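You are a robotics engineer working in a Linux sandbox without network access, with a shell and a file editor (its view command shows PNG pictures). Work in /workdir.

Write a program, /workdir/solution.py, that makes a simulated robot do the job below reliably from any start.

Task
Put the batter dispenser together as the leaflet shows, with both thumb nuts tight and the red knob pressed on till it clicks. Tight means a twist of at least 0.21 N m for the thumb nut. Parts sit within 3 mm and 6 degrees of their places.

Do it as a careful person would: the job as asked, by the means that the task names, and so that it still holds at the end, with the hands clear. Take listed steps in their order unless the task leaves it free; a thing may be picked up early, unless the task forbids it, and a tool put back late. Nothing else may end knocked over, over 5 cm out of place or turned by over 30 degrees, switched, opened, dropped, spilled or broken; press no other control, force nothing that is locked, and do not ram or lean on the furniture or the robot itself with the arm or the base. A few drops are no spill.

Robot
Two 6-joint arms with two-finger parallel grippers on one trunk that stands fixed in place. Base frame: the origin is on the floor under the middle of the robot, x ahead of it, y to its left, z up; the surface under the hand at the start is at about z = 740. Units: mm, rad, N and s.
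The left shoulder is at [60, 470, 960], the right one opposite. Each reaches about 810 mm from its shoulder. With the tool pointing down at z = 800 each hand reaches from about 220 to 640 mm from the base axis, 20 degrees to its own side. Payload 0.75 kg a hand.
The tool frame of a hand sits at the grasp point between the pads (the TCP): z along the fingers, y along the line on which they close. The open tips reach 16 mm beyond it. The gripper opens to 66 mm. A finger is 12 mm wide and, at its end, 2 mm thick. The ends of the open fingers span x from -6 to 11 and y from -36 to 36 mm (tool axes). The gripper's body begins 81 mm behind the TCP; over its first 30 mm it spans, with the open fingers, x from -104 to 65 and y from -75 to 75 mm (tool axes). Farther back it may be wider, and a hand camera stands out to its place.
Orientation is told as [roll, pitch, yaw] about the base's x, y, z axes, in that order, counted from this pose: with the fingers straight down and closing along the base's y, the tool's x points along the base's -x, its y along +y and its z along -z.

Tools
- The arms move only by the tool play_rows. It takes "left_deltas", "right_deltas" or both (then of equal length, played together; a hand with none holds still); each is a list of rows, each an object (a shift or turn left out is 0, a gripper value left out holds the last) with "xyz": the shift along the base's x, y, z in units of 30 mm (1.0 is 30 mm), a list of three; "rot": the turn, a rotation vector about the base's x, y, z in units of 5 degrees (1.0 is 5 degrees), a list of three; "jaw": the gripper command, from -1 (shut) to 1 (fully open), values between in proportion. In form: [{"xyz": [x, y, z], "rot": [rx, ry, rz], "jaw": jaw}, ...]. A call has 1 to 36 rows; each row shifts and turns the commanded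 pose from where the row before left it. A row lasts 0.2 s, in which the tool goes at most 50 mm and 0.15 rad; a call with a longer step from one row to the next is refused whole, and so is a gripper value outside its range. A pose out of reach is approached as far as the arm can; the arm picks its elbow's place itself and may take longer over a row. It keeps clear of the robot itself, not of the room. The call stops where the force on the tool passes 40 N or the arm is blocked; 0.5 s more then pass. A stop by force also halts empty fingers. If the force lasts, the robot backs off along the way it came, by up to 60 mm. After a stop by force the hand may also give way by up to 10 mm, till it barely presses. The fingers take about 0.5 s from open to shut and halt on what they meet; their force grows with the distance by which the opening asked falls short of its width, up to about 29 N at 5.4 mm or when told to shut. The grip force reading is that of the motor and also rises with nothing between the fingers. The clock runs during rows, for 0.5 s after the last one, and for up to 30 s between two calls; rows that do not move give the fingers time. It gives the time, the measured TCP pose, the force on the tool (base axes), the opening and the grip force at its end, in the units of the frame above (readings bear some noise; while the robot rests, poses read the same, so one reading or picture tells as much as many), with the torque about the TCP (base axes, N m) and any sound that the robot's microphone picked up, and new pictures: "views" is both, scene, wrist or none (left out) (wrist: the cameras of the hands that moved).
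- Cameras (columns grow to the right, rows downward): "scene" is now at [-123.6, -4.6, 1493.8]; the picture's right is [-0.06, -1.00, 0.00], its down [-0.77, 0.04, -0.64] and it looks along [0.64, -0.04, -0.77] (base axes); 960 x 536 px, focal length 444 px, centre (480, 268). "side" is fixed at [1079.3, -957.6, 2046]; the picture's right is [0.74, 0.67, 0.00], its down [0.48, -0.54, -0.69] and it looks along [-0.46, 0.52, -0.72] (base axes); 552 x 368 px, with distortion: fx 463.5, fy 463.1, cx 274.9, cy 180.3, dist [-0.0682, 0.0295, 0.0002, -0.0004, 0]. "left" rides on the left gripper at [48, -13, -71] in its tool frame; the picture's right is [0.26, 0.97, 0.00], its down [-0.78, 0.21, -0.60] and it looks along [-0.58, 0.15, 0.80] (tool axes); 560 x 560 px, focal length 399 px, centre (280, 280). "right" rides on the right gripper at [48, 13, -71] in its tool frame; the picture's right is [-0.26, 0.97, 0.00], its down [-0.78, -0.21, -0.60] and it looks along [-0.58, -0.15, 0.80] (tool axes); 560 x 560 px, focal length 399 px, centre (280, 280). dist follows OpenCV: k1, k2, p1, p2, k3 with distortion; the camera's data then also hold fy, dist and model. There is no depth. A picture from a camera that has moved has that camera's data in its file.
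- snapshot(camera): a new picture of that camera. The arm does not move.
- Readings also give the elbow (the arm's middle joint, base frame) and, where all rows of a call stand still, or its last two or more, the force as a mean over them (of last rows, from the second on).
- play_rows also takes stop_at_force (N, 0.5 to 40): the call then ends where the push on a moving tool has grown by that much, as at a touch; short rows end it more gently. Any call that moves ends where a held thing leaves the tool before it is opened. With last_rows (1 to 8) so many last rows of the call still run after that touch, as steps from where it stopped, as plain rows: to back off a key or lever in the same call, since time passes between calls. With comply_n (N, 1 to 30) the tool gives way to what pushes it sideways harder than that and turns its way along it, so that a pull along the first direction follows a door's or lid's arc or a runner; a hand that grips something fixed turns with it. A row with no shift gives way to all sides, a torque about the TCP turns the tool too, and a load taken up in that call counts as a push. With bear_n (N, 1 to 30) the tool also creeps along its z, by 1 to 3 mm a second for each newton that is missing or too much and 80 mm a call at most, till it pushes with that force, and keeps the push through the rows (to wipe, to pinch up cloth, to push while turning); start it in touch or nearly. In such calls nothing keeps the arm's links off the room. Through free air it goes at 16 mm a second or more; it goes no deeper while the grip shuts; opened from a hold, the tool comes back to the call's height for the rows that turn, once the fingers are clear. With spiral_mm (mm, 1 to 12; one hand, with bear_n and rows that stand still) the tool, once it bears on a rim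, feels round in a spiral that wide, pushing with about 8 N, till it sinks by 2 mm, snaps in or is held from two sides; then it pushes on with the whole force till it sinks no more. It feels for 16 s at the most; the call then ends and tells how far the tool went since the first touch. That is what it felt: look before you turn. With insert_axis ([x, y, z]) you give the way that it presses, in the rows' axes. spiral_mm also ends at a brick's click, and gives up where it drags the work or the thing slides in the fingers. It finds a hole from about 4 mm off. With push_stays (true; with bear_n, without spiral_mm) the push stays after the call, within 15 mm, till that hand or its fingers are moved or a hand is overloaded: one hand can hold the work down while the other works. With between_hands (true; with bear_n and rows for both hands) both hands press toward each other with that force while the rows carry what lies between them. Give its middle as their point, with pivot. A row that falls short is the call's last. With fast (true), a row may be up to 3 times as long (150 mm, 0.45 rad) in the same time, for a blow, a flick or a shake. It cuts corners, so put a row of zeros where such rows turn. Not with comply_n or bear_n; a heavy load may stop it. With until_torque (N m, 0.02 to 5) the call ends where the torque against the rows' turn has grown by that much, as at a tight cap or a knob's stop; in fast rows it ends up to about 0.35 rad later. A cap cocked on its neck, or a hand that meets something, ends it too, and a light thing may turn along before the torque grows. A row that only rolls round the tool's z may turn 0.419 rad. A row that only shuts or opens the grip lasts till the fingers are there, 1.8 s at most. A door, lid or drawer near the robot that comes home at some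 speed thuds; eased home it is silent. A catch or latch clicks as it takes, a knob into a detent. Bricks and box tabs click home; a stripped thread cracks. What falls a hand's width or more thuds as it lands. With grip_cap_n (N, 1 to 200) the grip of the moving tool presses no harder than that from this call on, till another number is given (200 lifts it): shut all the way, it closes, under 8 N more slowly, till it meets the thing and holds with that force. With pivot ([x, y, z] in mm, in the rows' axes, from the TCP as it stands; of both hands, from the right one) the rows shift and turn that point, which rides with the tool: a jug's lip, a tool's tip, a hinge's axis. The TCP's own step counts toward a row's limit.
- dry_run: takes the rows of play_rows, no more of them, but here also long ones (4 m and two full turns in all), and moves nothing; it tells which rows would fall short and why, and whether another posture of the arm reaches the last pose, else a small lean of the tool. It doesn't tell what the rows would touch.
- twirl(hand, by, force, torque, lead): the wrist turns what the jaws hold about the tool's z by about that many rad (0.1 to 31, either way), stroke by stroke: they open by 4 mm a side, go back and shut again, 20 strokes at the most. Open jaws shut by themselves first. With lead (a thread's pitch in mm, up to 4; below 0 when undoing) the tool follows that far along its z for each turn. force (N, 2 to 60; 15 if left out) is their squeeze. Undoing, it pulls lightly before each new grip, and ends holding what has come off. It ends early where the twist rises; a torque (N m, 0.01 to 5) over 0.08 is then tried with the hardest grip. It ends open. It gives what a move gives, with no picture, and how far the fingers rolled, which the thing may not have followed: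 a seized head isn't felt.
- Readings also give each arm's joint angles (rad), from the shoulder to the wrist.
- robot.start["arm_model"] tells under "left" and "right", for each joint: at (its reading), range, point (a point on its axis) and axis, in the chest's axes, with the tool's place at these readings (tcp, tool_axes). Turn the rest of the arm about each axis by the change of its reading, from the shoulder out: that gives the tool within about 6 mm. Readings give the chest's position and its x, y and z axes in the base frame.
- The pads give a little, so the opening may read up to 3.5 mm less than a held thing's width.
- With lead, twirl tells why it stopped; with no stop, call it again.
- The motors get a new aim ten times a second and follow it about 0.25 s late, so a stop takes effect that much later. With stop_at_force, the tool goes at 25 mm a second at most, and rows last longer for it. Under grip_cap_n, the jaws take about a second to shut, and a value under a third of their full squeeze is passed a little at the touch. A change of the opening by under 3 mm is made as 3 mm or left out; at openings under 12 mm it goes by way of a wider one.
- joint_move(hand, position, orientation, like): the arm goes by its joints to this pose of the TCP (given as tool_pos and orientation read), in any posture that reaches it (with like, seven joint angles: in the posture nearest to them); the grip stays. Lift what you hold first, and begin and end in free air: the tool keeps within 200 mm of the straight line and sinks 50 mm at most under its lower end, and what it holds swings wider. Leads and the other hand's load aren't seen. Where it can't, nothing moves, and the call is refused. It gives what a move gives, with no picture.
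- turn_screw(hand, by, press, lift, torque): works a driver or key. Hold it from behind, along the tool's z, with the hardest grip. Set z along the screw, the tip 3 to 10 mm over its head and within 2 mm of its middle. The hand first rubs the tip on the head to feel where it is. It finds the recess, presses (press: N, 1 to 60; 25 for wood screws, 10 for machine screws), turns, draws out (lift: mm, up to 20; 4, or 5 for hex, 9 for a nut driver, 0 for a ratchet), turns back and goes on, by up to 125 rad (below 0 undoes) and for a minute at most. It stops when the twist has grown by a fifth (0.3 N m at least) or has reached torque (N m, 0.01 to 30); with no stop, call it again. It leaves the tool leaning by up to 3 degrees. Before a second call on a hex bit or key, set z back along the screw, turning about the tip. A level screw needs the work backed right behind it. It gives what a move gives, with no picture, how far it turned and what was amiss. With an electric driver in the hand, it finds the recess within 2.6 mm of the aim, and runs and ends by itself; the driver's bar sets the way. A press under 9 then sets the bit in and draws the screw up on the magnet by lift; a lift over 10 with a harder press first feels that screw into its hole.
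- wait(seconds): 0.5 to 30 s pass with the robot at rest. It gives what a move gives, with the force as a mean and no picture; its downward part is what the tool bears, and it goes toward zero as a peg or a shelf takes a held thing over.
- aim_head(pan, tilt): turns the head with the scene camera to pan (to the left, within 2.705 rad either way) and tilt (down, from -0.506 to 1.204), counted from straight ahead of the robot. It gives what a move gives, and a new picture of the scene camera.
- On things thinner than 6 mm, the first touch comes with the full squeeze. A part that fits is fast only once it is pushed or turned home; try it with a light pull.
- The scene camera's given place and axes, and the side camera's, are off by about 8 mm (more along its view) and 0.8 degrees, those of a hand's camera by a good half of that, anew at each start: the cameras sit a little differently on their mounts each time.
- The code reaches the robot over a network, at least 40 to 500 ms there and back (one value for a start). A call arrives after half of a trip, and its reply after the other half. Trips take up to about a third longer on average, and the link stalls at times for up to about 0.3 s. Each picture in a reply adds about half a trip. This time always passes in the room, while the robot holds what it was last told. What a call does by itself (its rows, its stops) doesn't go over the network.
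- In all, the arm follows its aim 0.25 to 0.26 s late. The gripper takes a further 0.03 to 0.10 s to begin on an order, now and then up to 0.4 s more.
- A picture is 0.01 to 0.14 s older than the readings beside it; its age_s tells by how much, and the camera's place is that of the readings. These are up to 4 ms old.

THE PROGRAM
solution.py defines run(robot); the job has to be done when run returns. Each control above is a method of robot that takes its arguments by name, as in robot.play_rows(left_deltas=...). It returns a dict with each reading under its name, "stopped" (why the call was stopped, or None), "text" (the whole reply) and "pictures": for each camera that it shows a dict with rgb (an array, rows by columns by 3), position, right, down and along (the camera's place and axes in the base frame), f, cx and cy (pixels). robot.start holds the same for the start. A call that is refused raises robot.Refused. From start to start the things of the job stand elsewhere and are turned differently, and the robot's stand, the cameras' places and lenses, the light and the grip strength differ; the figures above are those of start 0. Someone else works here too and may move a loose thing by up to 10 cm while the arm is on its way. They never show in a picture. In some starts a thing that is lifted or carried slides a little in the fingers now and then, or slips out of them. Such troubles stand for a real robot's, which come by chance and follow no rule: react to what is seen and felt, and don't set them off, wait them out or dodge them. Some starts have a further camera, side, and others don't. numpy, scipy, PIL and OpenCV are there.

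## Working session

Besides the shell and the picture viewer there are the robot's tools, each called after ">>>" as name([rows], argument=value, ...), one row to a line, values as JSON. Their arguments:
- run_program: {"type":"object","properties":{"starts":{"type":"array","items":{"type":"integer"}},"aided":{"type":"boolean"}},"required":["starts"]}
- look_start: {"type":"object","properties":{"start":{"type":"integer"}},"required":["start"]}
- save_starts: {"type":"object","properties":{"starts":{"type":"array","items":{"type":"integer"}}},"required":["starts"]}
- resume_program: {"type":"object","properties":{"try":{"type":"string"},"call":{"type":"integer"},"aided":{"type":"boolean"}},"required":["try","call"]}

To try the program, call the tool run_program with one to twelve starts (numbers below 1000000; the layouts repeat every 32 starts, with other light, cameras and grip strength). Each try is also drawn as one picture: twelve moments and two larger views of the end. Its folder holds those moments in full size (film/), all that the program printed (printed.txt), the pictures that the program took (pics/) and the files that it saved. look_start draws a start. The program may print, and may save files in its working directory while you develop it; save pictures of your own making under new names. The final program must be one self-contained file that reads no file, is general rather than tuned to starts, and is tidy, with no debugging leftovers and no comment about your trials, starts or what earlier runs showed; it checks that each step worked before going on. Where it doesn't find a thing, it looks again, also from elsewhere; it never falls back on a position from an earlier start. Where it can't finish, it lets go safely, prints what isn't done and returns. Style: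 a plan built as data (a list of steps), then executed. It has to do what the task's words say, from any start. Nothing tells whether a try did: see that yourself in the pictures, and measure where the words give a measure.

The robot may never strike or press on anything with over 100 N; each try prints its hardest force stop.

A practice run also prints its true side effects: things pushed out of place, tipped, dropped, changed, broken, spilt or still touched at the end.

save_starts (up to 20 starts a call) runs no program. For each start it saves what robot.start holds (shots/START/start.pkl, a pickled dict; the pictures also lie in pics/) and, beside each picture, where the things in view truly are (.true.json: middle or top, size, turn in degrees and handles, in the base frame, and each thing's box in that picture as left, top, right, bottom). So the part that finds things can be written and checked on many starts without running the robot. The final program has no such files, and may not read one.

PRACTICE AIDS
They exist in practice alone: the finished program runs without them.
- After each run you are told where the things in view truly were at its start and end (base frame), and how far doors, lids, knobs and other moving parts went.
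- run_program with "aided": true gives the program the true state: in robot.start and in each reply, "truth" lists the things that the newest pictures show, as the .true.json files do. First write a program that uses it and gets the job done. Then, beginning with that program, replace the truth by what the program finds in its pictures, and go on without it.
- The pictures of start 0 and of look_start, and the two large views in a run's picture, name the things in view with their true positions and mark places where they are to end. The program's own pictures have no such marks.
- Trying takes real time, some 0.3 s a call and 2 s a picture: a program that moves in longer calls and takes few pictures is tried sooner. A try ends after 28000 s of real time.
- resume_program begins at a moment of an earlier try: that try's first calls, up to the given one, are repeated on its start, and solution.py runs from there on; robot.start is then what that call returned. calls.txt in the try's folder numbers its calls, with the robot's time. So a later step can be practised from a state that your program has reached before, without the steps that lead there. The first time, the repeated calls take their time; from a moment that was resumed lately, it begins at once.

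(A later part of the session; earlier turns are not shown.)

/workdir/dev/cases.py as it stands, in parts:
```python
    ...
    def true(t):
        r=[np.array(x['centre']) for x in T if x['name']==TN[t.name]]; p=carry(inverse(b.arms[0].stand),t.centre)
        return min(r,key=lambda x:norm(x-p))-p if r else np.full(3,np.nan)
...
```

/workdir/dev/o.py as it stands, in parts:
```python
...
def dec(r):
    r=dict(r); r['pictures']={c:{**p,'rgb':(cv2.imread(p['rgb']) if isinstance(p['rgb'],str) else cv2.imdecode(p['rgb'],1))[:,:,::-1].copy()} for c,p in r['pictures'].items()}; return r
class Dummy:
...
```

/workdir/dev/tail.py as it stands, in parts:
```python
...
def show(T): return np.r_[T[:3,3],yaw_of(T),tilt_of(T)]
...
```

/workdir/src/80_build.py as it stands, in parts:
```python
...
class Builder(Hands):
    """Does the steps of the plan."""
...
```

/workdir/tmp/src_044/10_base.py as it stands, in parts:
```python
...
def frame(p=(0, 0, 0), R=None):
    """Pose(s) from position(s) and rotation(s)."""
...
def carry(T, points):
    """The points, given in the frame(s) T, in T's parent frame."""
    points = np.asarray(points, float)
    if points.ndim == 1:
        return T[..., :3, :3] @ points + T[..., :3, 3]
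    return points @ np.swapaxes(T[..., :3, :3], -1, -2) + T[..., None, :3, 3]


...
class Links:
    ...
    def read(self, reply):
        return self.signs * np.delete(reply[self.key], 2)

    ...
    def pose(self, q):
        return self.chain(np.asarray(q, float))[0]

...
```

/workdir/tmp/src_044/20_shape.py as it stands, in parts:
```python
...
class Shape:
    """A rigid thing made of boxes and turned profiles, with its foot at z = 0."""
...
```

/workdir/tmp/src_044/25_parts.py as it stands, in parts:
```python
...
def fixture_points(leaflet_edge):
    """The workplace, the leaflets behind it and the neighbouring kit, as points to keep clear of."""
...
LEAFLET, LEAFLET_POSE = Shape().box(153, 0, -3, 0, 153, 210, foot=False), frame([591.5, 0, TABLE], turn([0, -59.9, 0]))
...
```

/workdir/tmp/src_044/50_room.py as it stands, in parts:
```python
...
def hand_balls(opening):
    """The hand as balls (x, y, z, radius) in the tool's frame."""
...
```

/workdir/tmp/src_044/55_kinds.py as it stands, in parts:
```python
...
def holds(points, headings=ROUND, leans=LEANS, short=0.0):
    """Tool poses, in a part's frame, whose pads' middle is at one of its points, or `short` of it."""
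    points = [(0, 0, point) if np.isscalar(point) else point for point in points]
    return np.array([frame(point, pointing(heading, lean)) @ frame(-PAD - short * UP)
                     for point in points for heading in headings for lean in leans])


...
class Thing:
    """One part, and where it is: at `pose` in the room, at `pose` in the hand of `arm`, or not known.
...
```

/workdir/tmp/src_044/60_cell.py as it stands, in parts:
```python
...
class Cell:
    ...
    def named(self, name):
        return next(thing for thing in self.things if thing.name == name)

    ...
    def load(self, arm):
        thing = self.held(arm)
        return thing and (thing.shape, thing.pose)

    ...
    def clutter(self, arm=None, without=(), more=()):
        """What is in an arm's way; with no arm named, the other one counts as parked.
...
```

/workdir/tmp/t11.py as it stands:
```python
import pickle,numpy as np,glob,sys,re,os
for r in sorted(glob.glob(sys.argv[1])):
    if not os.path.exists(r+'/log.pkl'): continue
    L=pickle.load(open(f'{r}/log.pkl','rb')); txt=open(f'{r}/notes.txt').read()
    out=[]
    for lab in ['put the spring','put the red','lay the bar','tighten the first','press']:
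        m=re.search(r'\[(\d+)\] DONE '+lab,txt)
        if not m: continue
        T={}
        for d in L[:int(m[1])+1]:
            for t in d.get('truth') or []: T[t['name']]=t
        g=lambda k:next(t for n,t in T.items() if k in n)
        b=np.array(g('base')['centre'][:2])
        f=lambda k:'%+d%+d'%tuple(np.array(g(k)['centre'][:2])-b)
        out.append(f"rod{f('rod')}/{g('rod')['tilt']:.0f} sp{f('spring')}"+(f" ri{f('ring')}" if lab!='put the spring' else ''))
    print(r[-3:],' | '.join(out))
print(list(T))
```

```bash
cd /workdir; sed -i "s/f('ring')/f('portion')/" tmp/t11.py; python3 tmp/t11.py 'runs/04[14]_*' | cut -c1-140; python3 - <<'E'
import json,glob
f=sorted(glob.glob('/workdir/shots/*/pics/*.true.json'))[0]
d=json.load(open(f)); print([t for t in (d if isinstance(d,list) else d['things']) if 'ring' in t['name']])
E
```

```text
121 rod+0+1/0 sp-1+1 | rod+0+1/0 sp-1+1 ri-1+1 | rod+0+1/0 sp+0+1 ri-1+1 | rod+0+0/0 sp+1-1 ri+0-1 | rod+0+0/0 sp+1-1 ri+0-1
202 rod-1+0/0 sp-1+0 | rod-1+0/0 sp-1+0 ri-1+1 | rod-1+0/0 sp-1+0 ri-1+1 | rod+0+1/0 sp+0+1 ri-1+1 | rod-1+1/0 sp-1+1 ri-1+1
t37 rod+0+0/0 sp+0+0 | rod+0+0/0 sp+0+0 ri+1+0 | rod+0+0/0 sp+1-1 ri+2-1 | rod-1+1/0 sp-1+2 ri+0+3 | rod-1+1/0 sp+0+2 ri+0+3
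t48 rod+1+1/0 sp+1+0 | rod+1+1/0 sp+1+0 ri+2-1 | rod+1+1/0 sp+1+0 ri+2-1 | rod+2+0/0 sp+1+0 ri+2+1 | rod+1+0/0 sp+2+0 ri+3+1
t52 rod+1+2/0 sp+2+1 | rod+1+2/0 sp+2+2 ri+2+2 | rod+1+2/0 sp+2+2 ri+2+2 | rod+0+0/0 sp+0+0 ri+0+0 | rod+0-1/0 sp+0-1 ri-1-1
t53 rod+0+0/0 sp+0+0 | rod+0+0/0 sp+0+0 ri+0+0 | rod+0+0/0 sp+0-1 ri+0-1 | rod+0+0/0 sp+0+0 ri+1+1 | rod+0+0/0 sp+0-1 ri+0+0
t59 rod-1-1/0 sp-2-2 | rod-1-1/0 sp-1-1 ri-1-1 | rod+0+0/0 sp-1+0 ri-2+1 | rod+0+0/0 sp-1-1 ri+0-2 | rod-1+0/0 sp-2+0 ri-2+1
t60 rod-1-1/0 sp-1-1 | rod-1-1/0 sp-1-1 ri-2-1 | rod-1-1/0 sp-1-1 ri-2-1 | rod+0+0/0 sp+1+1 ri+0+0
t62 rod+0+0/0 sp+0+1 | rod+0+0/0 sp+0+1 ri+0+1 | rod+0+0/0 sp+0+0 ri+0+2 | rod-1+0/0 sp-1+1 ri-1+2 | rod-1+0/0 sp-1+0 ri-1+2
t63 rod-1+0/0 sp-1-1 | rod-1+0/0 sp-2-1 ri-3+0 | rod-1+0/0 sp-1+0 ri-2+0 | rod+0+1/0 sp+0+2 ri+0+4 | rod-1+1/0 sp-1+1 ri-2+2
t78 rod+0+1/0 sp+0+0 | rod+0+1/0 sp+0+0 ri+0+0 | rod+0+0/0 sp+0+0 ri+1-1 | rod-1+0/0 sp+0+0 ri+0+0 | rod-1+1/0 sp-1+0 ri-1-1
t87 rod+0+0/0 sp-1+0 | rod+0+0/0 sp-1+0 ri+0+1 | rod+0+0/0 sp+0+0 ri+0+1 | rod+1+1/0 sp+0+1 ri+0+3 | rod+1+1/0 sp+1+1 ri+2+2
t32 rod+2+0/0 sp+2-1 | rod+2+0/0 sp+2-1 ri+1-1 | rod+1+0/0 sp+2-1 ri+1-1 | rod+0+0/0 sp-1+0 ri-1-1 | rod+0+0/0 sp-1+1 ri-1+0
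t33 rod+0-1/0 sp+0-2 | rod+0-1/0 sp+0-2 ri+0-3 | rod+0-1/0 sp+0-2 ri+0-2 | rod+1+1/0 sp+2+1 ri+2+1 | rod+1+1/0 sp+2+1 ri+3+1
t34 rod+1+0/0 sp+1+0 | rod+1+0/0 sp+1+0 ri+1+0 | rod+1+0/0 sp+1+0 ri+1+0 | rod+0+0/0 sp+0+0 ri+0+0 | rod+0+0/0 sp+0+0 ri+0-1
t38 rod+0+0/0 sp-1+0 | rod+0+0/0 sp-1-1 ri-1-2 | rod+0+0/0 sp-1-1 ri-1-2 | rod+1+0/0 sp+1-1 ri+0-2 | rod+1+0/0 sp+1-1 ri+0-2
t40 rod+0-1/0 sp-1-1 | rod+0-1/0 sp-1-1 ri-2+0 | rod+0+0/0 sp-1+0 ri-1+0 | rod+1-1/0 sp+0-1 ri-1-1 | rod+1-1/0 sp+0-1 ri-1-1
t45 rod+1-1/0 sp+1-1 | rod+1-1/0 sp+1-1 ri+1-1 | rod+1-1/0 sp+1-1 ri+1-1 | rod+0+1/0 sp+1+2 ri+1+3 | rod+0+0/0 sp+1+1 ri+1+2
t50 rod+1+1/0 sp+1+1 | rod+0+1/0 sp+0+1 ri+0+0 | rod+1+1/0 sp+0+0 ri+0+0 | rod+0+1/0 sp+1+1 ri+1+0 | rod+1+1/0 sp+1+1 ri+2+1
t52 rod-1+0/0 sp-1+0 | rod-1+0/0 sp-1+0 ri-1+0 | rod+0+0/0 sp-1+0 ri-1+0 | rod+0+0/0 sp+1-1 ri+1-2 | rod+1-1/0 sp+1-1 ri+1-2
t53 rod-1+0/0 sp-1-1 | rod-1-1/0 sp-1-2 ri-2-1 | rod-1-1/0 sp-1-1 ri-2+0 | rod+0+0/0 sp+0-1 ri-1-2 | rod+0+0/0 sp+0-1 ri-1-1
t59 rod+0+0/0 sp+0+0 | rod+0+0/0 sp+0+0 ri+0+1 | rod+0+0/0 sp+0+0 ri+0+1 | rod-2+0/0 sp-2+0 ri-3+0 | rod-1+0/0 sp-1+1 ri-1+2
t60 rod+0-1/0 sp+0+0 | rod+0-1/0 sp+0+0 ri+0+2 | rod+1-1/0 sp+0+0 ri+0+2 | rod+0-1/0 sp+1-1 ri+2-1 | rod+0-1/0 sp+0-1 ri+1-1
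t78 rod-1-1/0 sp-1-1 | rod-1-1/0 sp-1-1 ri-2-1 | rod-1-1/0 sp-1-2 ri-2-2 | rod-1+1/0 sp-1+1 ri-2+0 | rod-1+1/0 sp-1+1 ri-2+0
['dispenser base', 'drip catcher', 'square post', 'batter funnel', 'valve rod', 'coil spring', 'bridge bar', 'thumb nut', 'lift knob', 'uppe
[{'name': 'coil spring', 'centre': [270.0, -338.0, 747.0], 'size': [15.0, 15.0, 30.0], 'yaw': 139.0, 'tilt': 90, 'foot_top_z': [737.0, 757.0]}, {'name': 'portion ring', 'centre': [457.0, -326.0, 753.0], 'size': [27.0, 27.0, 18.0], 'yaw': -40.0, 'tilt': 22, 'foot_top_z': [738.0, 769.0]}]
```

```bash
cd /workdir; cat src/50_room.py; cat dev/o.py; cat dev/stub.py; cat dev/e32.py; cat mk.sh
```

```text
# ---------------------------------------------------------------- keeping clear of things

LEVERS = np.array([550, 550, 400, 250, 250, 120])
GUARD = 14  # the robot itself keeps its arms about this far apart
ROAMING = np.array([[-1.9, -0.7, 0.55, -1.6, 0.4, -2.7], [1.9, 1.1, 2.35, 1.6, 2.0, 2.7]])
RETREATS = [(40, 0), (20, 50), (90, 0), (60, 60), (150, 0), (0, 110), (120, 100)]


def hand_balls(opening):
    """The hand as balls (x, y, z, radius) in the tool's frame."""
    finger = [(1, 1, 14.5, 1.5), (6.5, 1, 14.5, 1.5), (0.5, 2, 9, 2.5), (8, 2, 9, 2.5), (0, 3, 2, 3.5), (9.5, 3, 2, 3.5)]
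    for z, radius in [(-7, 5.5), (-18, 8), (-31, 11), (-46, 14), (-65, 17)]:
        finger += [(x, radius * 0.95, z, radius) for x in (0.06 * z, 10 - 0.13 * z)]
    finger = np.array(finger, float) + [0, opening / 2, 0, 0]
    rail = grid([-18, 18], np.linspace(-58, 58, 5), [-98], [24])
    back = grid([-52, -82], [-8, 8], [-112], [28])
    camera = grid([48], [-13, 13], [-82], [22])
    wrist = [(-50, 0, -135, 32), (0, -25, -135, 38), (0, 25, -135, 38), (0, 0, -170, 42), (0, 0, -200, 42)]
    return np.vstack([finger, finger * [1, -1, 1, 1], rail, back, camera, wrist])


def arm_balls(arm, q, opening, held=None):
    """Centres and radii of the balls that fill an arm, and the thing in its hand, at joint readings q."""
    tool, elbow, wrist, _ = arm.links.chain(q + np.radians(arm.error[:6]))
    balls = hand_balls(opening)
    if held is not None:
        balls = np.vstack([balls, np.insert(carry(held[1], held[0].corners), 3, 2, 1)])
    share = np.linspace(0, 0.85, 7)[:, None]
    fore = elbow[..., None, :] * (1 - share) + wrist[..., None, :] * share
    centres = np.concatenate([carry(tool, balls[:, :3]), fore], -2)
    return carry(arm.root, centres), np.r_[balls[:, 3], [40] * 7]


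class Clutter:
    """Everything that an arm must not touch."""

    def __init__(self, points, other_arm):
        self.tree, self.other_arm = cKDTree(points), other_arm

    def gaps(self, arm, q, opening, held=None):
        """The arm's least gaps (mm, up to 30) to the things and to the other arm, for each row of joint readings."""
        if len(q) > 200:
            return np.concatenate([self.gaps(arm, part, opening, held) for part in np.array_split(q, len(q) // 100)])
        centres, radii = arm_balls(arm, np.nan_to_num(q), opening, held)
        near = np.full((2,) + centres.shape[:-1], np.inf)
        near[0] = np.minimum(self.tree.query(centres, distance_upper_bound=75)[0], centres[..., 2] - TABLE)
        if self.other_arm is not None:
            others, sizes = self.other_arm
            close = cKDTree(others).query(centres, distance_upper_bound=135)[0] < 135
            near[1, close] = (norm(centres[close][:, None] - others, axis=2) - sizes - GUARD * (sizes > 20)).min(1)
        return np.minimum(np.moveaxis((near - radii).min(-1), 0, -1), 30)

    def clearance(self, arm, q, opening, held=None):
        return self.gaps(arm, q, opening, held).min(-1)

    def route(self, arm, goal, opening, held, rng):
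        """Joint waypoints that take the arm to `goal`, well clear of everything; None if there are none.

        A tree of free moves is grown from either end until the two meet.
        """
        roots = np.array([arm.q, goal])
        ends, at_ends = arm.place(roots), self.gaps(arm, roots, opening, held)
        anchors = np.vstack([roots, arm.joints(arm.rest)])
        if at_ends[1, 1] < 5:
            return None

        def reach(a, b, widening):
            """How far the arm is free from a toward b."""
            q = np.linspace(a, b, int(norm((b - a) * LEVERS) / 10) + 3)
            away = norm(arm.place(q)[:, None, :3, 3] - ends[:, :3, 3], axis=2)
            needed = np.minimum(16, (at_ends - 1.5 + widening * away[..., None]).min(1))
            tight = (self.gaps(arm, q, opening, held) < needed).any(1)
            return q[max(tight.argmax() - 2, 0)] if tight.any() else b

        def grow(tree, toward, widening):
            branch = min(tree, key=lambda way: norm((way[-1] - toward) * LEVERS) + 30 * len(way))
            end = reach(branch[-1], toward, widening)
            if end is toward or norm((end - branch[-1]) * LEVERS) > 15:
                tree.append(branch + [end])
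                return tree[-1]
            return None

        trees = [[[root]] for root in roots]
        aims = [(0, goal)] + [(k, arm.joints(raised(ends[k], up) @ frame([0, 0, -back]))) for up, back in RETREATS for k in (0, 1)]
        for attempt in range(500):
            widening = 0.25 if attempt < 80 else 0.08 if attempt < 200 else 0
            if attempt < len(aims):
                k, aim = aims[attempt]
            else:
                k, aim = attempt % 2, rng.dirichlet([0.5, 0.5, 0.4]) @ anchors + rng.normal([0, -0.2, 0.1, 0, 0, 0], 0.25)
                aim = np.clip(aim, *ROAMING)
            one = arm.links.room(aim) > -0.04 and grow(trees[k], aim, widening)
            two = one and grow(trees[1 - k], one[-1], widening)
            if two and two[-1] is one[-1]:
                way = (one + two[-2::-1])[::1 - 2 * k]
                kept = [0]
                while kept[-1] < len(way) - 1:
                    kept.append(next(j for j in range(len(way) - 1, kept[-1], -1)
                                     if j == kept[-1] + 1 or reach(way[kept[-1]], way[j], widening) is way[j]))
                return [way[i] for i in kept[1:]]
        return None
import os; os.environ['OMP_NUM_THREADS']='1'; os.environ['OPENBLAS_NUM_THREADS']='1'
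import glob,pickle,time,sys
for f in sorted(glob.glob('/workdir/src/*.py')): exec(compile(open(f).read(),f,'exec'))
np.set_printoptions(suppress=True,precision=2,linewidth=200)
AM=pickle.load(open('/workdir/tmp/arm_model.pkl','rb'))
def load(run):
    run=run if '/' in run else sorted(glob.glob(f'/workdir/runs/{run}*'))[-1]
    L=pickle.load(open(run+'/log.pkl','rb')); F={c:sorted(glob.glob(f'{run}/pics/*_{c}.png'),key=lambda f:int(f.split('/')[-1].split('_')[0])) for c in('left','right','scene','side')}
    for r in L:
        for c,p in r['pictures'].items():
            if isinstance(p['rgb'],int): p['rgb']=F[c][p['rgb']]
    return L
def dec(r):
    r=dict(r); r['pictures']={c:{**p,'rgb':(cv2.imread(p['rgb']) if isinstance(p['rgb'],str) else cv2.imdecode(p['rgb'],1))[:,:,::-1].copy()} for c,p in r['pictures'].items()}; return r
class Dummy:
    def __init__(s,r): s.start={'arm_model':AM,**r}
ERR={1:[[-0.25,-0.25,-0.22,-1.41,-3.58,2.99,-2.85,-1.36,2.45,0.02,0.31,0.08],[-0.41,-0.34,0.22,-0.98,-0.75,1.71,-3.5,0.86,-0.87,0.33,0.41,0.01]],
22:[[0.01,0.14,0.52,0.58,0.23,0.33,-2.53,2.28,2.49,-0.25,0.16,-0.01],[0.65,0.17,0.35,-0.91,-0.72,-1.2,-1.38,-2.24,-0.13,0.35,-0.09,-0.01]]}
def views_of(L,arms,pick=lambda i,r:i>0):
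    out=[]
    for i,r in enumerate(L):
        for a in arms:
            if a.name in r.get('pictures',{}) and pick(i,r):
                v=View(dec(r),a); v.n=i; out.append(v)
    return out
def draw(v,items,held=(),at=None,r=None,n=400,count=200,gamma=.75,edges=False,holder=None,others=()):
    im=(255*(v.rgb[:,:,::-1]/255.)**gamma).astype(np.uint8)
    if edges:
        v.edge_distance(np.zeros((1,2)),np.ones((1,2))); im[v.distances.min(0)==0]=(0,255,0)
    if at is None: M=np.array([[-560/n,0,559.5],[0,-560/n,559.5]])
    else:
        at=np.array(at,float); u=v.project(at); s=r*v.f/norm(v.eye-at); up=v.project(at+[0,0,5])-u; a=np.arctan2(up[0],-up[1]); c,sn=np.cos(a),np.sin(a); k=2*s/n
        M=np.array([[c*k,-sn*k,0],[sn*k,c*k,0]]); M[:,2]=u-M[:,:2]@[n/2,n/2]
    im=cv2.warpAffine(im,M,(n,n),flags=cv2.INTER_CUBIC|cv2.WARP_INVERSE_MAP); Mi=cv2.invertAffineTransform(M)
    for its,h,col in((items,False,(255,0,255)),(held,True,(0,255,0))):
        for sh,T in its:
            for u in Sight(v,Guess(sh,T,[1]*6,arm=(holder or v.arm) if h else None),count,others).pixels(T)[0]: cv2.circle(im,tuple(np.round((Mi@[*u,1])*16).astype(int)),9,col,-1,cv2.LINE_AA,4)
    cv2.putText(im,f"{getattr(v,'n','')}{v.arm.name[0]}",(3,14),0,.5,(0,255,0),1)
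    return im
def sheet(ims,cols=4,out='/workdir/tmp/m.png'):
    ims=list(ims); H=max(i.shape[0] for i in ims); W=max(i.shape[1] for i in ims)
    ims=[cv2.copyMakeBorder(i,0,H-i.shape[0],0,W-i.shape[1],0) for i in ims]
    while len(ims)%cols: ims.append(np.zeros_like(ims[0]))
    cv2.imwrite(out,np.vstack([np.hstack(ims[i:i+cols]) for i in range(0,len(ims),cols)]))
def near(views,p,n,m=20): p=np.array(p,float); return sorted([v for v in views if v.shows(v.project(p[None]),m)[0]],key=lambda v:norm(v.eye-p))[:n]
def yaw_of(T):
    return np.degrees(np.arctan2(T[1, 0], T[0, 0]))
def show(T): return np.r_[T[:3,3],yaw_of(T),tilt_of(T)]
"""planner test: perfect arms, no pictures. python3 dev/stub.py [-v] starts"""
exec(open('/workdir/dev/o.py').read()); sys.path.insert(0,'/workdir/tmp'); from tab import truth
N={'dispenser base':'base','batter funnel':'funnel','bridge bar':'bar','drip catcher':'cup','square post':'post','valve rod':'rod','coil spring':'spring','portion ring':'ring','thumb nut':'nut','lift knob':'knob'}
V='-v' in sys.argv; OUT=[]
def note(*w):
    if V and w[0] not in('hover','peck','sits','turn','pressing','gripped','  lined'): print(*[np.round(x,1) if isinstance(x,(float,np.floating,np.ndarray)) else x for x in w])
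    if w[0]=='carry' and w[3]>5: OUT.append(f'{w[1]}:{w[2][0]}{w[3]:.0f}')
    if w[0]=='relay': OUT.append(f'RELAY {w[1]} {w[2]:.0f} t{w[4][4]:.0f}')
    if w[0]=='TROUBLE': OUT.append(f'!!{w[1]}')
    if w[0]=='stroke': OUT.append(f'{w[1][0]}{w[2]}@{w[3]:.0f}')
    if w[0]=='press' and w[2]>3: OUT.append(f'press{w[2]:.0f}')
def who():
    import traceback
    return label[-12:]+':'+'>'.join(f.name for f in traceback.extract_stack()[-7:-3])
def setq(arm,q):
    arm.bench.reply[arm.links.key]=np.insert(q*arm.links.signs,2,0); arm.aim=q
def play(arm,path,opening=None,pressing=False,**o):
    path=np.array(path); r=arm.bench.reply; r['stopped']=None
    if opening is not None and not C.held(arm): r[arm.name+'_gripper_width']=opening
    fn=sys._getframe(2).f_code.co_name; fn=sys._getframe(3).f_code.co_name if fn=='slide' else fn
    if 'until_torque' in o:
        r['stopped']='torque'; setq(arm,path[1]); return False
    if sys._getframe(1).f_code.co_name=='press': arm.bench.sounds.append('snap'); return True
    if not pressing:
        tgt=[t for t in C.things if t.pose is not None and t.arm is None and norm(t.centre-arm.tool[:3,3])<t.shape.radius+30] if fn in('grip_nut','run_down','pull','press','turn_back') else []
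        cl=C.clutter(arm,without=tgt).clearance(arm,path,arm.opening,C.load(arm) if fn=='travel' else None).min()
        if cl<(2 if fn=='travel' else -0.5): OUT.append(f'close({who()},{cl:.0f})')
    if arm.links.room(path).min()<-0.05: OUT.append(f'limit({who()},{arm.links.room(path).min():.2f},{arm.links.room(path).argmin()}/{len(path)})')
    setq(arm,path[-1]); return True
def grip(arm,opening,force=200):
    if opening==0: opening=min((t for t in C.things if t.pose is not None),key=lambda t:cKDTree(carry(t.world,t.shape.skin)).query(carry(arm.tool,PAD))[0]+30*(t.name=='base')).kind.width
    arm.bench.reply[arm.name+'_gripper_width']=opening; return opening
def look(arm):
    v=copy(arm.first_view); v.joints={a:a.q for a in C.arms}; v.openings={a:a.opening for a in C.arms}; v.locate(); return v
Arm.play,Arm.grip,Arm.look=play,grip,look; Arm.settle=lambda s,T,*a:None
polish=lambda *a,**k:None
def refit(s,thing,views,*a,**k):
    if thing.host and thing.name=='nut' and sys._getframe(1).f_code.co_name=='line_up' and sys._getframe(3).f_code.co_name=='leave_nut': thing.pose[2,3]=740+NUT_TIGHT
    if sys._getframe(1).f_code.co_name=='line_up' and not thing.host and thing.name not in('base','rod'):
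        l=sys._getframe(1).f_locals
        for m in l['marks']:
            ey=[unit(v.eye-m) for v in views if v.sees((m+8*unit(v.eye-m))[None],C.screens(thing))[0]]
            ang=max([np.degrees(np.arccos(min(1,abs(a@b)))) for a in ey for b in ey]+[0])
            if ang<25 and l['scale']==1 and (len(l['marks'])==1 or not ey): OUT.append(f'views({thing.name},{len(ey)},{ang:.0f})')
    return True
_pull=Builder.pull; Builder.pull=lambda *a:0.3+0*_pull(*a)
Builder.refit=refit; Builder.confirm=Builder.agree=Builder.inspect=lambda *a:None
R0=dec(load('031_start0')[0])
def world(s):
    global C
    C=c=Builder(Dummy(R0)); T=truth(s); rod=[t for t in T if t['name']=='valve rod'][0]['centre']; d=np.array([rod[0]-435,rod[1]+270,0.])
    lf=([t['centre'][1]-d[1] for t in T if 'leaflet' in t['name'] and 'batter' in t['name']]+[-25])[0]
    c.fixtures=fixture_points(lf-214); c.backdrop=[(LEAFLET,frame([0,lf,0])@LEAFLET_POSE)]
    for a in c.arms: a.stand=frame(-d); setq(a,a.joints(a.rest)); a.first_view.locate()
    T+=[dict(name=n,centre=np.array(p)+d,yaw=0,tilt=0) for k,n,p in[(5,'lift knob',(267,-169,757)),(26,'lift knob',(267,-324,754)),(31,'portion ring',(253,-68,750))] if k==s]
    for t in T:
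        if t['name'] in N:
            th=Thing(N[t['name']]); p=np.array(t['centre'])-d; R=spin(t['yaw'])
            if th.name=='bar': R=min((R@turn([k*t['tilt'],0,0]) for k in(1,-1)),key=lambda R:-R[:2,2]@(p[:2]-[310,-25]))
            elif t['tilt']>60: R=R@turn([t['tilt'],0,0])
            elif t['tilt']:
                ring=p+16*spin(ROUND)[:,:,0]; w=-((ground(ring)-740)[:,None]*(ring-p)).sum(0)+[1e-3,0,0]; R=turn(t['tilt']*unit(np.cross(UP,w)))@R
            th.pose=frame(p,R)@frame(-th.shape.middle); c.things.append(th)
    return c
if __name__=='__main__':
  _print=print
  for s in [int(a) for a in sys.argv[1:] if a!='-v']:
    OUT.clear(); t0=time.time(); c=world(s)
    if len(c.things)<12: print(s,'missing',sorted(t.name for t in c.things)); continue
    for label,action,*args in PLAN[1:]:
        try: action(c,*args)
        except Trouble as e: OUT.append(f'!!{label}: {e}'); break
    c.stand_clear(); print(s,f'{time.time()-t0:.0f}s',*dict.fromkeys(OUT),sep=' | ',flush=True)

def again(c,seat):
    global SQUEEZE
    nut=c.mounted(seat); arm,grips=c.go_to_nut(nut,seat,[4],0.08); keep=SQUEEZE
    try:
        for SQUEEZE in (keep,keep,200): note('EXTRA',SQUEEZE); c.pull(nut,arm,grips)
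    finally: SQUEEZE=keep
    c.leave_nut(nut,arm,seat)
PLAN[-2:-2]=[('again 2',again,NUT_SEATS[1]),('again 1',again,NUT_SEATS[0])]
cat src/*.py dev/tail.py $1 > solution.py
```

```bash
cd /workdir; sed -n 1,128p src/32_fit.py; cat tmp/see.py; tail -25 runs/044_start33/notes.txt | cut -c1-160
```

```text
# ---------------------------------------------------------------- fitting shapes to pictures

VIEW_SPREAD = np.array([1.2, 1.2, 1.2, 0.25, 0.25, 0.25])


class Guess:
    """A shape's pose, in the room or in the hand of `arm`, to be bettered from pictures.

    It is held toward its first value by `spread`: mm along, and degrees about,
    the room's or the hand's axes, turning about the shape's point `pivot`.
    Its outline is sampled `detail` times as finely as usual.
    """

    def __init__(self, shape, pose, spread, pivot=None, arm=None):
        self.shape, self.pose, self.first, self.arm = shape, pose, pose, arm
        self.spread = np.array(spread, float)
        self.pivot = frame(shape.middle if pivot is None else pivot)
        self.score, self.seen, self.detail = 0, 0, 1

    def nudged(self, pose, x):
        """The pose after the nudge(s) x."""
        centred = pose @ self.pivot
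        turned = Rotation.from_rotvec(np.radians(x[..., 3:])).as_matrix() @ centred[:3, :3]
        return frame(centred[:3, 3] + x[..., :3], turned) @ inverse(self.pivot)

    @property
    def moved(self):
        return gap(self.pose @ self.pivot, self.first @ self.pivot)

    @property
    def merit(self):
        """The outline that the pictures bear out, less that which they belie."""
        return (self.score - 0.35) * self.seen


class Sight:
    """The part of a guess's outline that one view would show, in about `count` points at most.

    `others` are the (shape, pose) of things in the room that may stand in the way.
    """

    def __init__(self, view, guess, count, others=()):
        self.view, self.anchor = view, view.anchor(guess.arm)
        world = self.anchor @ guess.pose
        points, ways = guess.shape.outline(carry(inverse(world), view.eye), guess.shape.length / count / guess.detail)
        seen = view.sees(carry(world, points), others)
        self.points, self.ways = points[seen], ways[seen]

    def pixels(self, poses):
        """Where the outline falls in the picture, and its normals there."""
        world = self.anchor @ poses
        at = self.view.project(carry(world, self.points))
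        along = unit(self.view.project(carry(world, self.points + 0.1 * self.ways)) - at)
        return at, along[..., ::-1] * [-1, 1]

    def matches(self, poses, slack):
        """For each pose, how many outline points have a like edge within `slack` pixels."""
        return np.exp(-0.5 * (self.view.edge_distance(*self.pixels(poses)) / slack) ** 2).sum(-1)


def passes(points, eyes, centres, radii):
    """Which of the lines from the points to their eyes pass through any of the balls."""
    way, to = (eyes - points)[:, None], centres - points[:, None]
    share = np.clip((to * way).sum(2) / (way * way).sum(2), 0, 1)
    return (norm(to - share[..., None] * way, axis=2) < radii).any(1)


def hidden(points, eye, shapes, balls):
    """Which points are hidden from the eye(s) by the placed shapes or by the balls."""
    eyes = np.broadcast_to(eye, points.shape)
    hit = passes(points, eyes, *balls)
    for shape, pose in shapes:
        near = passes(points, eyes, carry(pose, shape.middle), shape.radius) & ~hit
        if near.any():
            hit[near] = shape.hides(carry(inverse(pose), points[near]), carry(inverse(pose), eyes[near]))
    return hit


def others_than(guess, guesses, view, others):
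    return list(others) + [(g.shape, view.anchor(g.arm) @ g.pose) for g in guesses if g is not guess]


def polish(guesses, views, others=(), focus=None, reaches=(6, 4, 3, 2, 2)):
    """Draws the guesses' outlines onto the nearby edges, to a fraction of a pixel.

    With `focus`, the edges near these points count most, and every view but the
    first may shift a little, so that the guesses come out right against each other.
    """
    loose = [] if focus is None else views[1:]
    firsts = [view.shift for view in loose]
    spread = np.concatenate([guess.spread for guess in guesses] + [VIEW_SPREAD] * len(loose))
    for reach in reaches:
        rows, offsets, strengths, weights = [], [], [], []
        for (i, guess), view in product(enumerate(guesses), views):
            sight = Sight(view, guess, 400 if focus is None else 1000, others_than(guess, guesses, view, others))
            if len(sight.points) == 0:
                continue
            at, normals = sight.pixels(guess.pose)
            world = sight.anchor @ guess.pose
            there, axes = carry(world, sight.points), sight.anchor[:3, :3]
            slope, J = view.slope(there, normals), np.zeros((len(at), len(spread)))
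            lever = np.radians(there - (world @ guess.pivot)[:3, 3])
            J[:, 6 * i:6 * i + 6] = np.c_[slope @ axes, np.cross(lever, slope) @ axes]
            if view in loose:
                k = 6 * (len(guesses) + loose.index(view))
                J[:, k:k + 6] = -np.c_[slope, np.cross(np.radians(there - view.eye), slope)]
            offset, strength = view.edges_across(at, normals, reach)
            apart = 0 * at[:, 0] if focus is None else norm(there[:, None] - focus, axis=2).min(1)
            rows.append(J)
            offsets.append(offset)
            strengths.append(strength)
            weights.append(0.15 / (1 + (apart / 50) ** 2))
        if not rows:
            return
        J, offset, strength, x = np.vstack(rows), np.vstack(offsets), np.vstack(strengths), 0 * spread
        strayed = np.concatenate([guess.moved for guess in guesses] + [view.shift - first for view, first in zip(loose, firsts)])
        for scale in np.geomspace(0.5 * reach, max(0.2 * reach, 0.6), 6):
            share = strength * np.exp(-0.5 * ((offset - (J @ x)[:, None]) / scale) ** 2)
            total = share.sum(1) + 1e-9
            weight = np.concatenate(weights) * total / (total + 0.25) * np.minimum(1, 1.5 * share.max(1))
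            weight /= max(scale, 1) ** 2
            H = J.T @ (weight[:, None] * J) + np.diag(spread ** -2)
            x = np.linalg.solve(H, J.T @ (weight * (share * offset).sum(1) / total) - strayed / spread ** 2)
        x = x.reshape(-1, 6)
        for guess, step in zip(guesses, x):
            guess.pose = guess.nudged(guess.pose, step)
        for view, step in zip(loose, x[len(guesses):]):
"""python3 tmp/see.py RUN call[:thing[:radius]] ... : pictures with the believed state drawn in"""
exec(open('/workdir/dev/o.py').read())
run=sorted(glob.glob(f'/workdir/runs/{sys.argv[1]}*'))[-1]; L=load(run); S,SH=pickle.load(open(run+'/states.pkl','rb'))
b=Bench(Dummy(dec(L[0]))) if 'left' in L[0]['pictures'] else None
if b is None:
    r=dec(L[0]); r['pictures']={**dec(L[1])['pictures'],**dec(L[2])['pictures']}; b=Bench(Dummy(r))
A={a.name:a for a in b.arms}; ims=[]
def shape(k): s=Shape(); vars(s).update(SH[k]); return s
for arg in sys.argv[2:]:
    w=arg.split(':'); lo,_,hi=w[0].partition('-')
    for i in range(int(lo),int(hi or lo)+1):
      for h in A:
        if h not in L[i]['pictures']: continue
        later=[s for s in S if s[0]>=i] or S[-1:]; st=[s for s in later if s[0]==later[0][0]][-1]
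        for a,(e,s) in zip(b.arms,st[1]): a.error,a.stand=e,s
        v=View(dec(L[i]),A[h]); v.n=i
        T=[(n,shape(k),p,A.get(a)) for n,k,p,a in st[2]]; W=[(s,v.anchor(a)@p) for n,s,p,a in T]
        at=r=None
        if len(w)>1:
            c=[carry(P,s.middle if len(w)<4 else [0,0,float(w[3])]) for (n,*_),(s,P) in zip(T,W) if n==w[1]]
            c.sort(key=lambda p:norm(v.project(p)-[280,170])); at=c[0] if c else None; r=float(w[2]) if len(w)>2 else 50
        n=400; im=draw(v,[],at=at,r=r,n=n)
        if at is None: M=np.array([[-560/n,0,559.5],[0,-560/n,559.5]])
        else:
            u=v.project(at); s=r*v.f/norm(v.eye-at); up=v.project(at+[0,0,5])-u; a=np.arctan2(up[0],-up[1]); co,sn=np.cos(a),np.sin(a); k=2*s/n
            M=np.array([[co*k,-sn*k,0],[sn*k,co*k,0]]); M[:,2]=u-M[:,:2]@[n/2,n/2]
        Mi=cv2.invertAffineTransform(M)
        for j,(nm,s,p,a) in enumerate(T):
            for u in Sight(v,Guess(s,p,[1]*6,arm=a),s.length/3.5,W[:j]+W[j+1:]).pixels(p)[0]: cv2.circle(im,tuple(np.round((Mi@[*u,1])*16).clip(-1e6,1e6).astype(int)),9,(0,255,0) if a else (255,0,255),-1,cv2.LINE_AA,4)
        ims.append(im)
sheet(ims,4 if len(ims)>6 or len(ims)==4 else 3 if len(ims)>2 else 2)
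[991] refit base 1.0 [ 0.05 -0.04 -0.03 -0.   -0.01 -0.07] 0.7 167
[991] refit rod 1.0 [ 0.16  0.12  0.16 -0.1  -0.12  0.  ] 0.55 117
[991] refit knob 1.7 [-0.31 -0.19  0.81  0.37  0.77 -0.06] 0.73 189
[991]   lined [-0.03 -0.06  0.11  0.05 -0.01 -0.  ] [ 0.11 -0.1  -1.09  0.24  1.45 -0.04]
[991] sits knob True [ 0.21 -0.03 -3.3  -1.95  1.05  0.06]
[1000]    agree right [-0.35  0.37  0.55] 0.7 137
[1000]    agree left [ 0.41 -0.74 -0.08] 0.62 145
[1000]    agree left [ 0.56  0.46 -0.79] 0.72 141
[1000] refit base 1.0 [ 0.07 -0.01 -0.04 -0.   -0.01 -0.04] 0.65 197
[1000] refit rod 1.0 [ 0.14 -0.16  0.1   0.18 -0.01 -0.  ] 0.59 78
[1000] refit knob 3.4 [-0.22 -0.09 -4.54 -1.65  1.7  -0.  ] 0.78 308
[1000]   lined [ 0.03  0.06  0.04 -0.01 -0.07 -0.  ] [-0.14 -0.15  0.3   0.5  -0.54  0.  ]
[1000] sits knob True [-0.28 -0.38 -4.74 -1.15  1.17  0.04]
[1000] DONE set the red knob on the rod
[1000] press right 0.65 20.0
[1006] pressing [ 0.37  0.59  6.36  0.33 -0.11  0.02] [-0.3  -0.48 -4.   -0.26  0.09 -0.01] [4.5 5.  0.5]
[1007] pressing [ 1.32  0.8   2.06  0.35 -0.55  0.  ] [-1.35 -1.12 -8.   -0.54  0.53 -0.01] [7.7 8.7 6.6]
[1008] pressing [ 0.53  0.31  1.13  0.39 -0.22 -0.09] [ -1.78  -1.37 -12.    -0.85   0.71   0.06] [ 0.  -0.2  5.4]
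[1009] pressing [-0.34 -0.24  0.47  0.22  0.03 -0.06] [ -1.51  -1.17 -16.    -1.03   0.68   0.1 ] [-0.6 -2.1  6.5]
[1010] pressing [ 2.24  0.51  0.78  0.44 -0.8   0.04] [ -3.3   -1.58 -20.    -1.38   1.32   0.07] [-1.5 -2.3  9.9]
[1011] pressing [ 0.46  0.8   0.96  0.58 -0.18 -0.2 ] [ -3.66  -2.23 -24.    -1.85   1.46   0.23] [ 2.   1.7 12.9]
[1012] pressing [ 0.65  0.17  0.84  0.28 -0.34  0.19] [ -4.19  -2.36 -28.    -2.07   1.74   0.08] [-3.7 -5.1 12.3]
[1013] pressing [ 1.4   1.17  0.73  0.7  -0.49 -0.16] [ -5.31  -3.3  -32.    -2.64   2.12   0.21] [ 1.9  1.7 18.3]
[1014] HEARD snap
[1015] DONE press the knob till it clicks
```

```bash
cd /workdir; cat > tmp/t12.py <<'E'
exec(open('/workdir/dev/o.py').read())
def state(run):
    run=sorted(glob.glob(f'/workdir/runs/{run}*'))[-1]; L=load(run); S,SH=pickle.load(open(run+'/states.pkl','rb'))
    c=Builder(Dummy(dec(L[0]))); st=S[-1]
    for a,(e,stand) in zip(c.arms,st[1]): a.error,a.stand=e,stand
    for n,k,p,a in st[2]:
        t=Thing(n); t.pose=p; c.things.append(t)
        if n=='base': t.shape=Shape.__new__(Shape); vars(t.shape).update(SH[k])
    base=c.named('base')
    for t in c.things:
        if t is not base: t.host=base if t.name in('rod','nut') else c.named('rod')
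    y=float([l for l in open(f'{run}/notes.txt') if '] leaflet' in l][-1].split()[-1])
    c.fixtures=fixture_points(y-214); c.backdrop=[(LEAFLET,frame([0,y,0])@LEAFLET_POSE)]
    return c,L
if __name__=='__main__':
    c,L=state('044_start33'); base,rod,ring=(c.named(n) for n in('base','rod','ring'))
    cl=c.clutter(without=[ring,rod,c.named('spring')]).tree
    for z,short in((132,3),(136,3),(140,3),(132,5)):
      print('z',z,'short',short)
      for lean in range(20,66,5):
        row=[]
        for h in range(0,91,15):
            T=base.pose@holds([z],[h],[lean],short)[0]; o=[]
            for op in (27,36):
                b=hand_balls(op); P=np.array([carry(T@frame([0,0,-k]),b[:,:3]) for k in(0,15,30,45)][:1 if op==27 else 4])
                o.append((cl.query(P)[0]-b[:,3]).min())
            row.append('%5.1f/%4.1f'%tuple(o))
        print(lean,*row)
E
python3 tmp/t12.py; python3 tmp/see.py 044_start33 992-1000:ring:70
```

```text
z 132 short 3
20  -1.7/-1.7  -6.9/-2.6  -9.5/-9.4  -9.0/-9.1  -9.4/-9.3  -7.1/-8.2  -5.9/-6.0
25  -8.4/-8.4  -8.2/-8.2  -8.4/-8.9  -8.9/-9.0  -8.8/-9.7  -6.6/-6.1  -5.7/-5.8
30 -15.3/-15.3 -15.1/-15.1  -7.5/-8.7  -7.0/-7.2  -8.7/-8.4  -6.4/-6.1  -6.8/-6.9
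35 -18.5/-18.5 -20.3/-20.3 -13.2/-14.3  -8.8/-8.8  -8.0/-9.5  -7.8/-7.5  -7.1/-7.4
40 -16.0/-16.0 -16.5/-16.5 -15.6/-13.9 -11.8/-12.2  -8.4/-9.0  -8.2/-9.3  -5.6/-5.7
45 -18.1/-18.1 -18.0/-18.0 -14.1/-14.3 -11.4/-12.9  -9.5/-9.2  -9.2/-8.5  -8.9/-8.3
50 -16.7/-16.7 -15.4/-15.6 -14.0/-15.6 -11.2/-12.4 -11.3/-9.1 -11.0/-8.8 -11.3/-9.1
55 -19.3/-19.3 -14.7/-15.2 -14.9/-14.7 -10.4/-10.4  -9.4/-9.4  -9.3/-7.2  -9.3/-7.2
60 -15.2/-15.2 -15.2/-15.5 -15.0/-15.4 -11.9/-12.2  -7.6/-9.0  -7.6/-8.1  -7.5/-8.1
65 -12.1/-12.1 -15.8/-16.2 -15.2/-15.6 -11.4/-12.9 -10.7/-9.8 -10.8/-9.8 -10.4/-9.6
z 136 short 3
20  -0.2/ 2.3  -4.8/-1.2  -6.6/-6.0  -6.0/-6.4  -5.9/-5.9  -6.0/-6.1  -5.8/-5.9
25  -4.4/-4.4  -6.5/-4.2  -7.3/-7.7  -7.7/-7.7  -7.6/-8.1  -7.4/-7.4  -4.9/-5.0
30 -11.4/-11.4 -11.2/-11.2 -10.5/-9.3  -9.4/-9.9  -8.9/-8.6  -5.7/-5.4  -4.9/-5.0
35 -17.6/-17.6 -18.7/-18.7 -10.2/-10.7  -8.0/-8.1  -7.9/-9.9  -4.0/-3.9  -6.7/-6.9
40 -16.1/-16.1 -16.5/-16.5 -15.4/-16.0  -8.7/-8.8  -5.9/-8.2  -5.4/-5.9  -6.1/-6.2
45 -16.7/-16.7 -16.6/-16.6 -13.8/-12.8 -11.3/-12.7  -8.0/-7.8  -5.8/-6.7  -5.0/-4.7
50 -15.5/-15.5 -15.6/-15.8 -15.8/-15.2  -9.5/-12.2  -9.6/-9.3  -8.6/-7.2  -8.8/-7.4
55 -18.5/-18.5 -15.1/-15.2 -15.5/-15.7  -9.4/-10.9  -9.4/-9.5  -9.3/-7.2  -9.4/-7.2
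60 -15.2/-15.2 -14.3/-14.9 -14.9/-14.5 -10.1/-10.3  -7.7/-9.2  -7.7/-8.1  -7.5/-8.1
65 -11.9/-11.9 -15.2/-15.5 -14.8/-15.1 -11.3/-12.8  -6.7/-8.8  -6.8/-8.9  -6.6/-8.9
z 140 short 3
20  -0.9/ 3.4  -5.1/-0.6  -5.4/-6.5  -5.3/-5.5  -5.7/-5.6  -6.5/-6.0  -5.9/-6.0
25  -0.4/-0.4  -5.3/-1.3  -5.9/-6.7  -6.0/-5.7  -5.8/-6.4  -6.7/-6.8  -5.7/-5.8
30  -7.4/-7.4  -7.3/-7.3  -6.6/-6.3  -6.4/-6.5  -6.3/-6.0  -6.1/-6.3  -6.8/-6.9
35 -14.4/-14.4 -14.9/-14.9  -8.5/-9.1  -8.6/-8.7  -7.5/-9.0  -5.9/-6.2  -7.1/-7.4
40 -16.1/-16.1 -16.6/-16.6 -11.9/-12.0  -8.9/-9.1  -6.4/-7.9  -5.8/-5.5  -5.8/-5.9
45 -13.4/-13.4 -14.6/-13.5 -16.1/-16.2  -8.5/-9.1  -4.6/-6.0  -5.7/-5.0  -4.0/-4.1
50 -15.4/-15.4 -15.4/-15.4 -13.1/-14.7  -9.3/-12.3  -6.3/-6.2  -7.0/-6.4  -5.1/-5.9
55 -15.6/-15.6 -15.7/-15.2 -15.8/-15.4  -8.6/-10.7  -8.0/-8.6  -7.9/-7.2  -8.0/-7.1
60 -15.2/-15.2 -15.1/-14.7 -14.8/-15.5  -9.2/-9.9  -7.7/-9.0  -7.7/-8.1  -7.6/-8.0
65 -12.0/-12.0 -16.0/-16.4 -15.2/-15.6  -9.9/-10.6  -6.5/-8.8  -6.5/-8.8  -6.5/-8.8
z 132 short 5
20   0.2/ 0.2  -6.2/-2.2  -7.9/-7.5  -7.7/-7.9  -8.0/-7.7  -6.9/-6.6  -4.1/-4.1
25  -6.5/-6.5  -7.9/-6.4  -8.8/-9.3  -9.5/-8.6  -9.5/-9.8  -7.0/-5.9  -4.6/-4.7
30 -13.7/-13.7 -13.4/-13.4  -8.9/-8.9  -8.7/-9.1  -8.7/-9.1  -5.2/-4.7  -6.0/-6.1
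35 -18.2/-18.2 -19.5/-19.5 -12.8/-13.1  -7.4/-8.1  -7.0/-9.1  -6.4/-6.5  -6.4/-6.5
40 -15.2/-15.2 -15.5/-15.5 -14.5/-14.7 -10.9/-10.6  -8.3/-8.2  -6.6/-7.4  -4.9/-5.0
45 -16.6/-16.6 -16.6/-16.6 -13.6/-14.3 -10.2/-13.0  -9.3/-10.4  -7.5/-6.6  -7.5/-6.6
50 -15.3/-15.3 -14.2/-16.2 -14.9/-15.4  -9.6/-11.0  -9.6/-8.6  -9.4/-7.5  -9.6/-7.5
55 -17.8/-17.8 -14.8/-15.0 -16.0/-16.1  -9.5/-9.8  -7.9/-9.7  -7.9/-8.3  -7.7/-8.3
60 -13.6/-13.6 -15.7/-16.2 -14.9/-15.5 -12.0/-11.9  -7.2/-9.3  -7.1/-9.2  -7.2/-9.2
65 -10.3/-10.3 -15.9/-15.0 -16.1/-15.4  -9.7/-12.5  -9.5/-9.8  -9.4/-9.6  -9.4/-9.7
```

View /workdir/tmp/m.png

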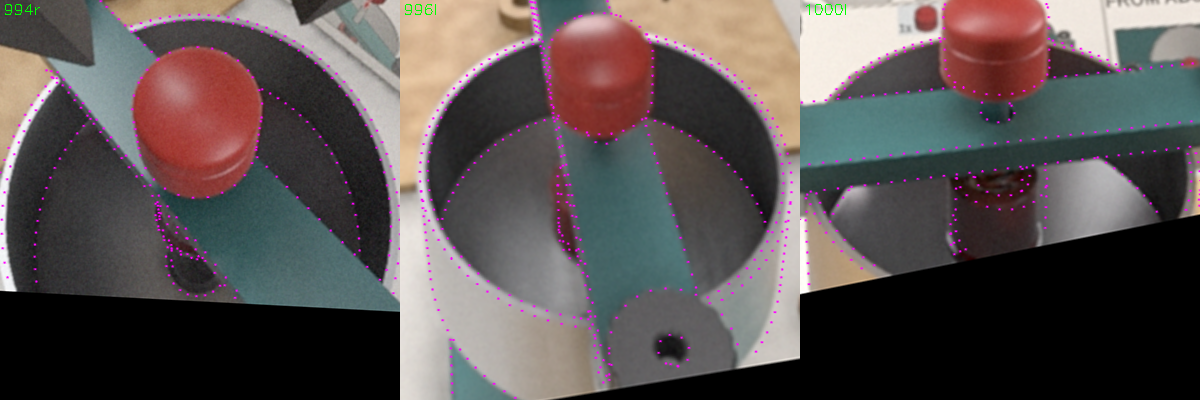

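```bash
cd /workdir; cat > tmp/t13.py <<'E'
__name__='x'; exec(open('/workdir/tmp/t12.py').read())
c,L=state('044_start33'); base,rod,ring,knob=(c.named(n) for n in('base','rod','ring','knob'))
knob.pose=rod.pose@frame([0,0,126]); print(show(base.pose),knob.centre)
cl=c.clutter(without=[ring,rod,c.named('spring')]).tree
for z,short in((138,0),(138,3)):
  for lean in range(-45,31,5):
    T=base.pose@holds([z],[0],[lean],short)[0]; o=[]
    for op in (27,30,41):
        b=hand_balls(op); P=np.array([carry(T@frame([0,0,-k]),b[:,:3]) for k in(0,15,30,45)][:1 if op<40 else 4])
        d=(cl.query(P)[0]-b[:,3]).min(0); o.append('%5.1f(%s)'%(d.min(),b[d.argmin(),[0,2]].round()))
    print(z,short,lean,*o)
E
python3 tmp/t13.py; tail -3 runs/044_start33/calls.txt | cut -c1-200; python3 - <<'E'
import pickle
for s in (33,45,32,38,40,50,52,53,59,60,78,34):
    L=pickle.load(open(f'/workdir/runs/044_start{s}/log.pkl','rb')); print(s,len(L)-1,end='; ')
E
```

```text
[422.89 -19.62 740.43  92.12   0.14] [423.48 -19.33 934.12]
138 0 -45 -10.2([-18. -98.]) -10.2([-18. -98.]) -10.2([-18. -98.])
138 0 -40  -2.8([-18. -98.])  -2.8([-18. -98.])  -2.8([-18. -98.])
138 0 -35   0.1([ -2. -31.])   1.5([ -2. -31.])   3.1([ -2. -31.])
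138 0 -30   0.1([ 12. -18.])   1.6([ 12. -18.])   5.7([ -2. -31.])
138 0 -25  -0.6([ 14. -31.])   0.8([ 14. -31.])   5.8([ 14. -31.])
138 0 -20  -1.9([ 16. -46.])  -0.5([ 16. -46.])   4.8([ 16. -46.])
138 0 -15  -2.9([ 16. -46.])  -1.4([ 16. -46.])   4.1([ 16. -46.])
138 0 -10  -2.8([ 16. -46.])  -1.3([ 16. -46.])   4.1([ 16. -46.])
138 0 -5  -1.8([ 16. -46.])  -0.3([ 16. -46.])   4.3([10.  2.])
138 0 0  -2.0([ -3. -46.])  -0.6([ -3. -46.])   4.5([0. 9.])
138 0 5  -2.9([ -3. -46.])  -1.4([ -3. -46.])   4.1([ -3. -46.])
138 0 10  -2.8([ -3. -46.])  -1.4([ -3. -46.])   4.1([ -3. -46.])
138 0 15  -1.8([ -3. -46.])  -0.3([ -3. -46.])   5.1([ -3. -46.])
138 0 20  -0.0([ -3. -46.])   1.3([ -3. -46.])   1.5([ 48. -82.])
138 0 25  -5.1([ 48. -82.])  -5.1([ 48. -82.])  -5.1([ 48. -82.])
138 0 30 -12.1([ 48. -82.]) -12.1([ 48. -82.]) -12.1([ 48. -82.])
138 3 -45  -8.1([-18. -98.])  -8.1([-18. -98.])  -8.1([-18. -98.])
138 3 -40  -0.4([-18. -98.])  -0.4([-18. -98.])  -0.4([-18. -98.])
138 3 -35   0.1([ 12. -18.])   1.6([ 12. -18.])   3.7([ -2. -31.])
138 3 -30   0.2([ 12. -18.])   1.7([ 12. -18.])   6.7([ 14. -31.])
138 3 -25  -1.2([ 14. -31.])   0.2([ 14. -31.])   5.6([ 14. -31.])
138 3 -20  -2.1([ 14. -31.])  -0.7([ 14. -31.])   4.6([ 14. -31.])
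138 3 -15  -2.9([ 16. -46.])  -1.4([ 16. -46.])   4.1([ 16. -46.])
138 3 -10  -2.9([ 16. -46.])  -1.4([ 16. -46.])   4.1([ 16. -46.])
138 3 -5  -1.9([ 16. -46.])  -0.4([ 16. -46.])   4.3([10.  2.])
138 3 0  -2.0([ -3. -46.])  -0.6([ -3. -46.])   4.5([0. 9.])
138 3 5  -2.9([ -3. -46.])  -1.5([ -3. -46.])   4.0([ -3. -46.])
138 3 10  -2.8([ -3. -46.])  -1.3([ -3. -46.])   4.1([ -3. -46.])
138 3 15  -1.6([ -3. -46.])  -0.3([ -2. -31.])   4.9([ -2. -31.])
138 3 20  -0.6([ -2. -31.])   0.7([ -2. -31.])   4.3([ 48. -82.])
138 3 25  -2.4([ 48. -82.])  -2.4([ 48. -82.])  -2.4([ 48. -82.])
138 3 30  -9.4([ 48. -82.])  -9.4([ 48. -82.])  -9.4([ 48. -82.])
1014 3209.4 s play_rows
1015 3211.5 s play_rows
1016 3216.9 s play_rows
33 1016; 45 1060; 32 1181; 38 1399; 40 1057; 50 1050; 52 1101; 53 1029; 59 1326; 60 1029; 78 1197; 34 1298; 
```

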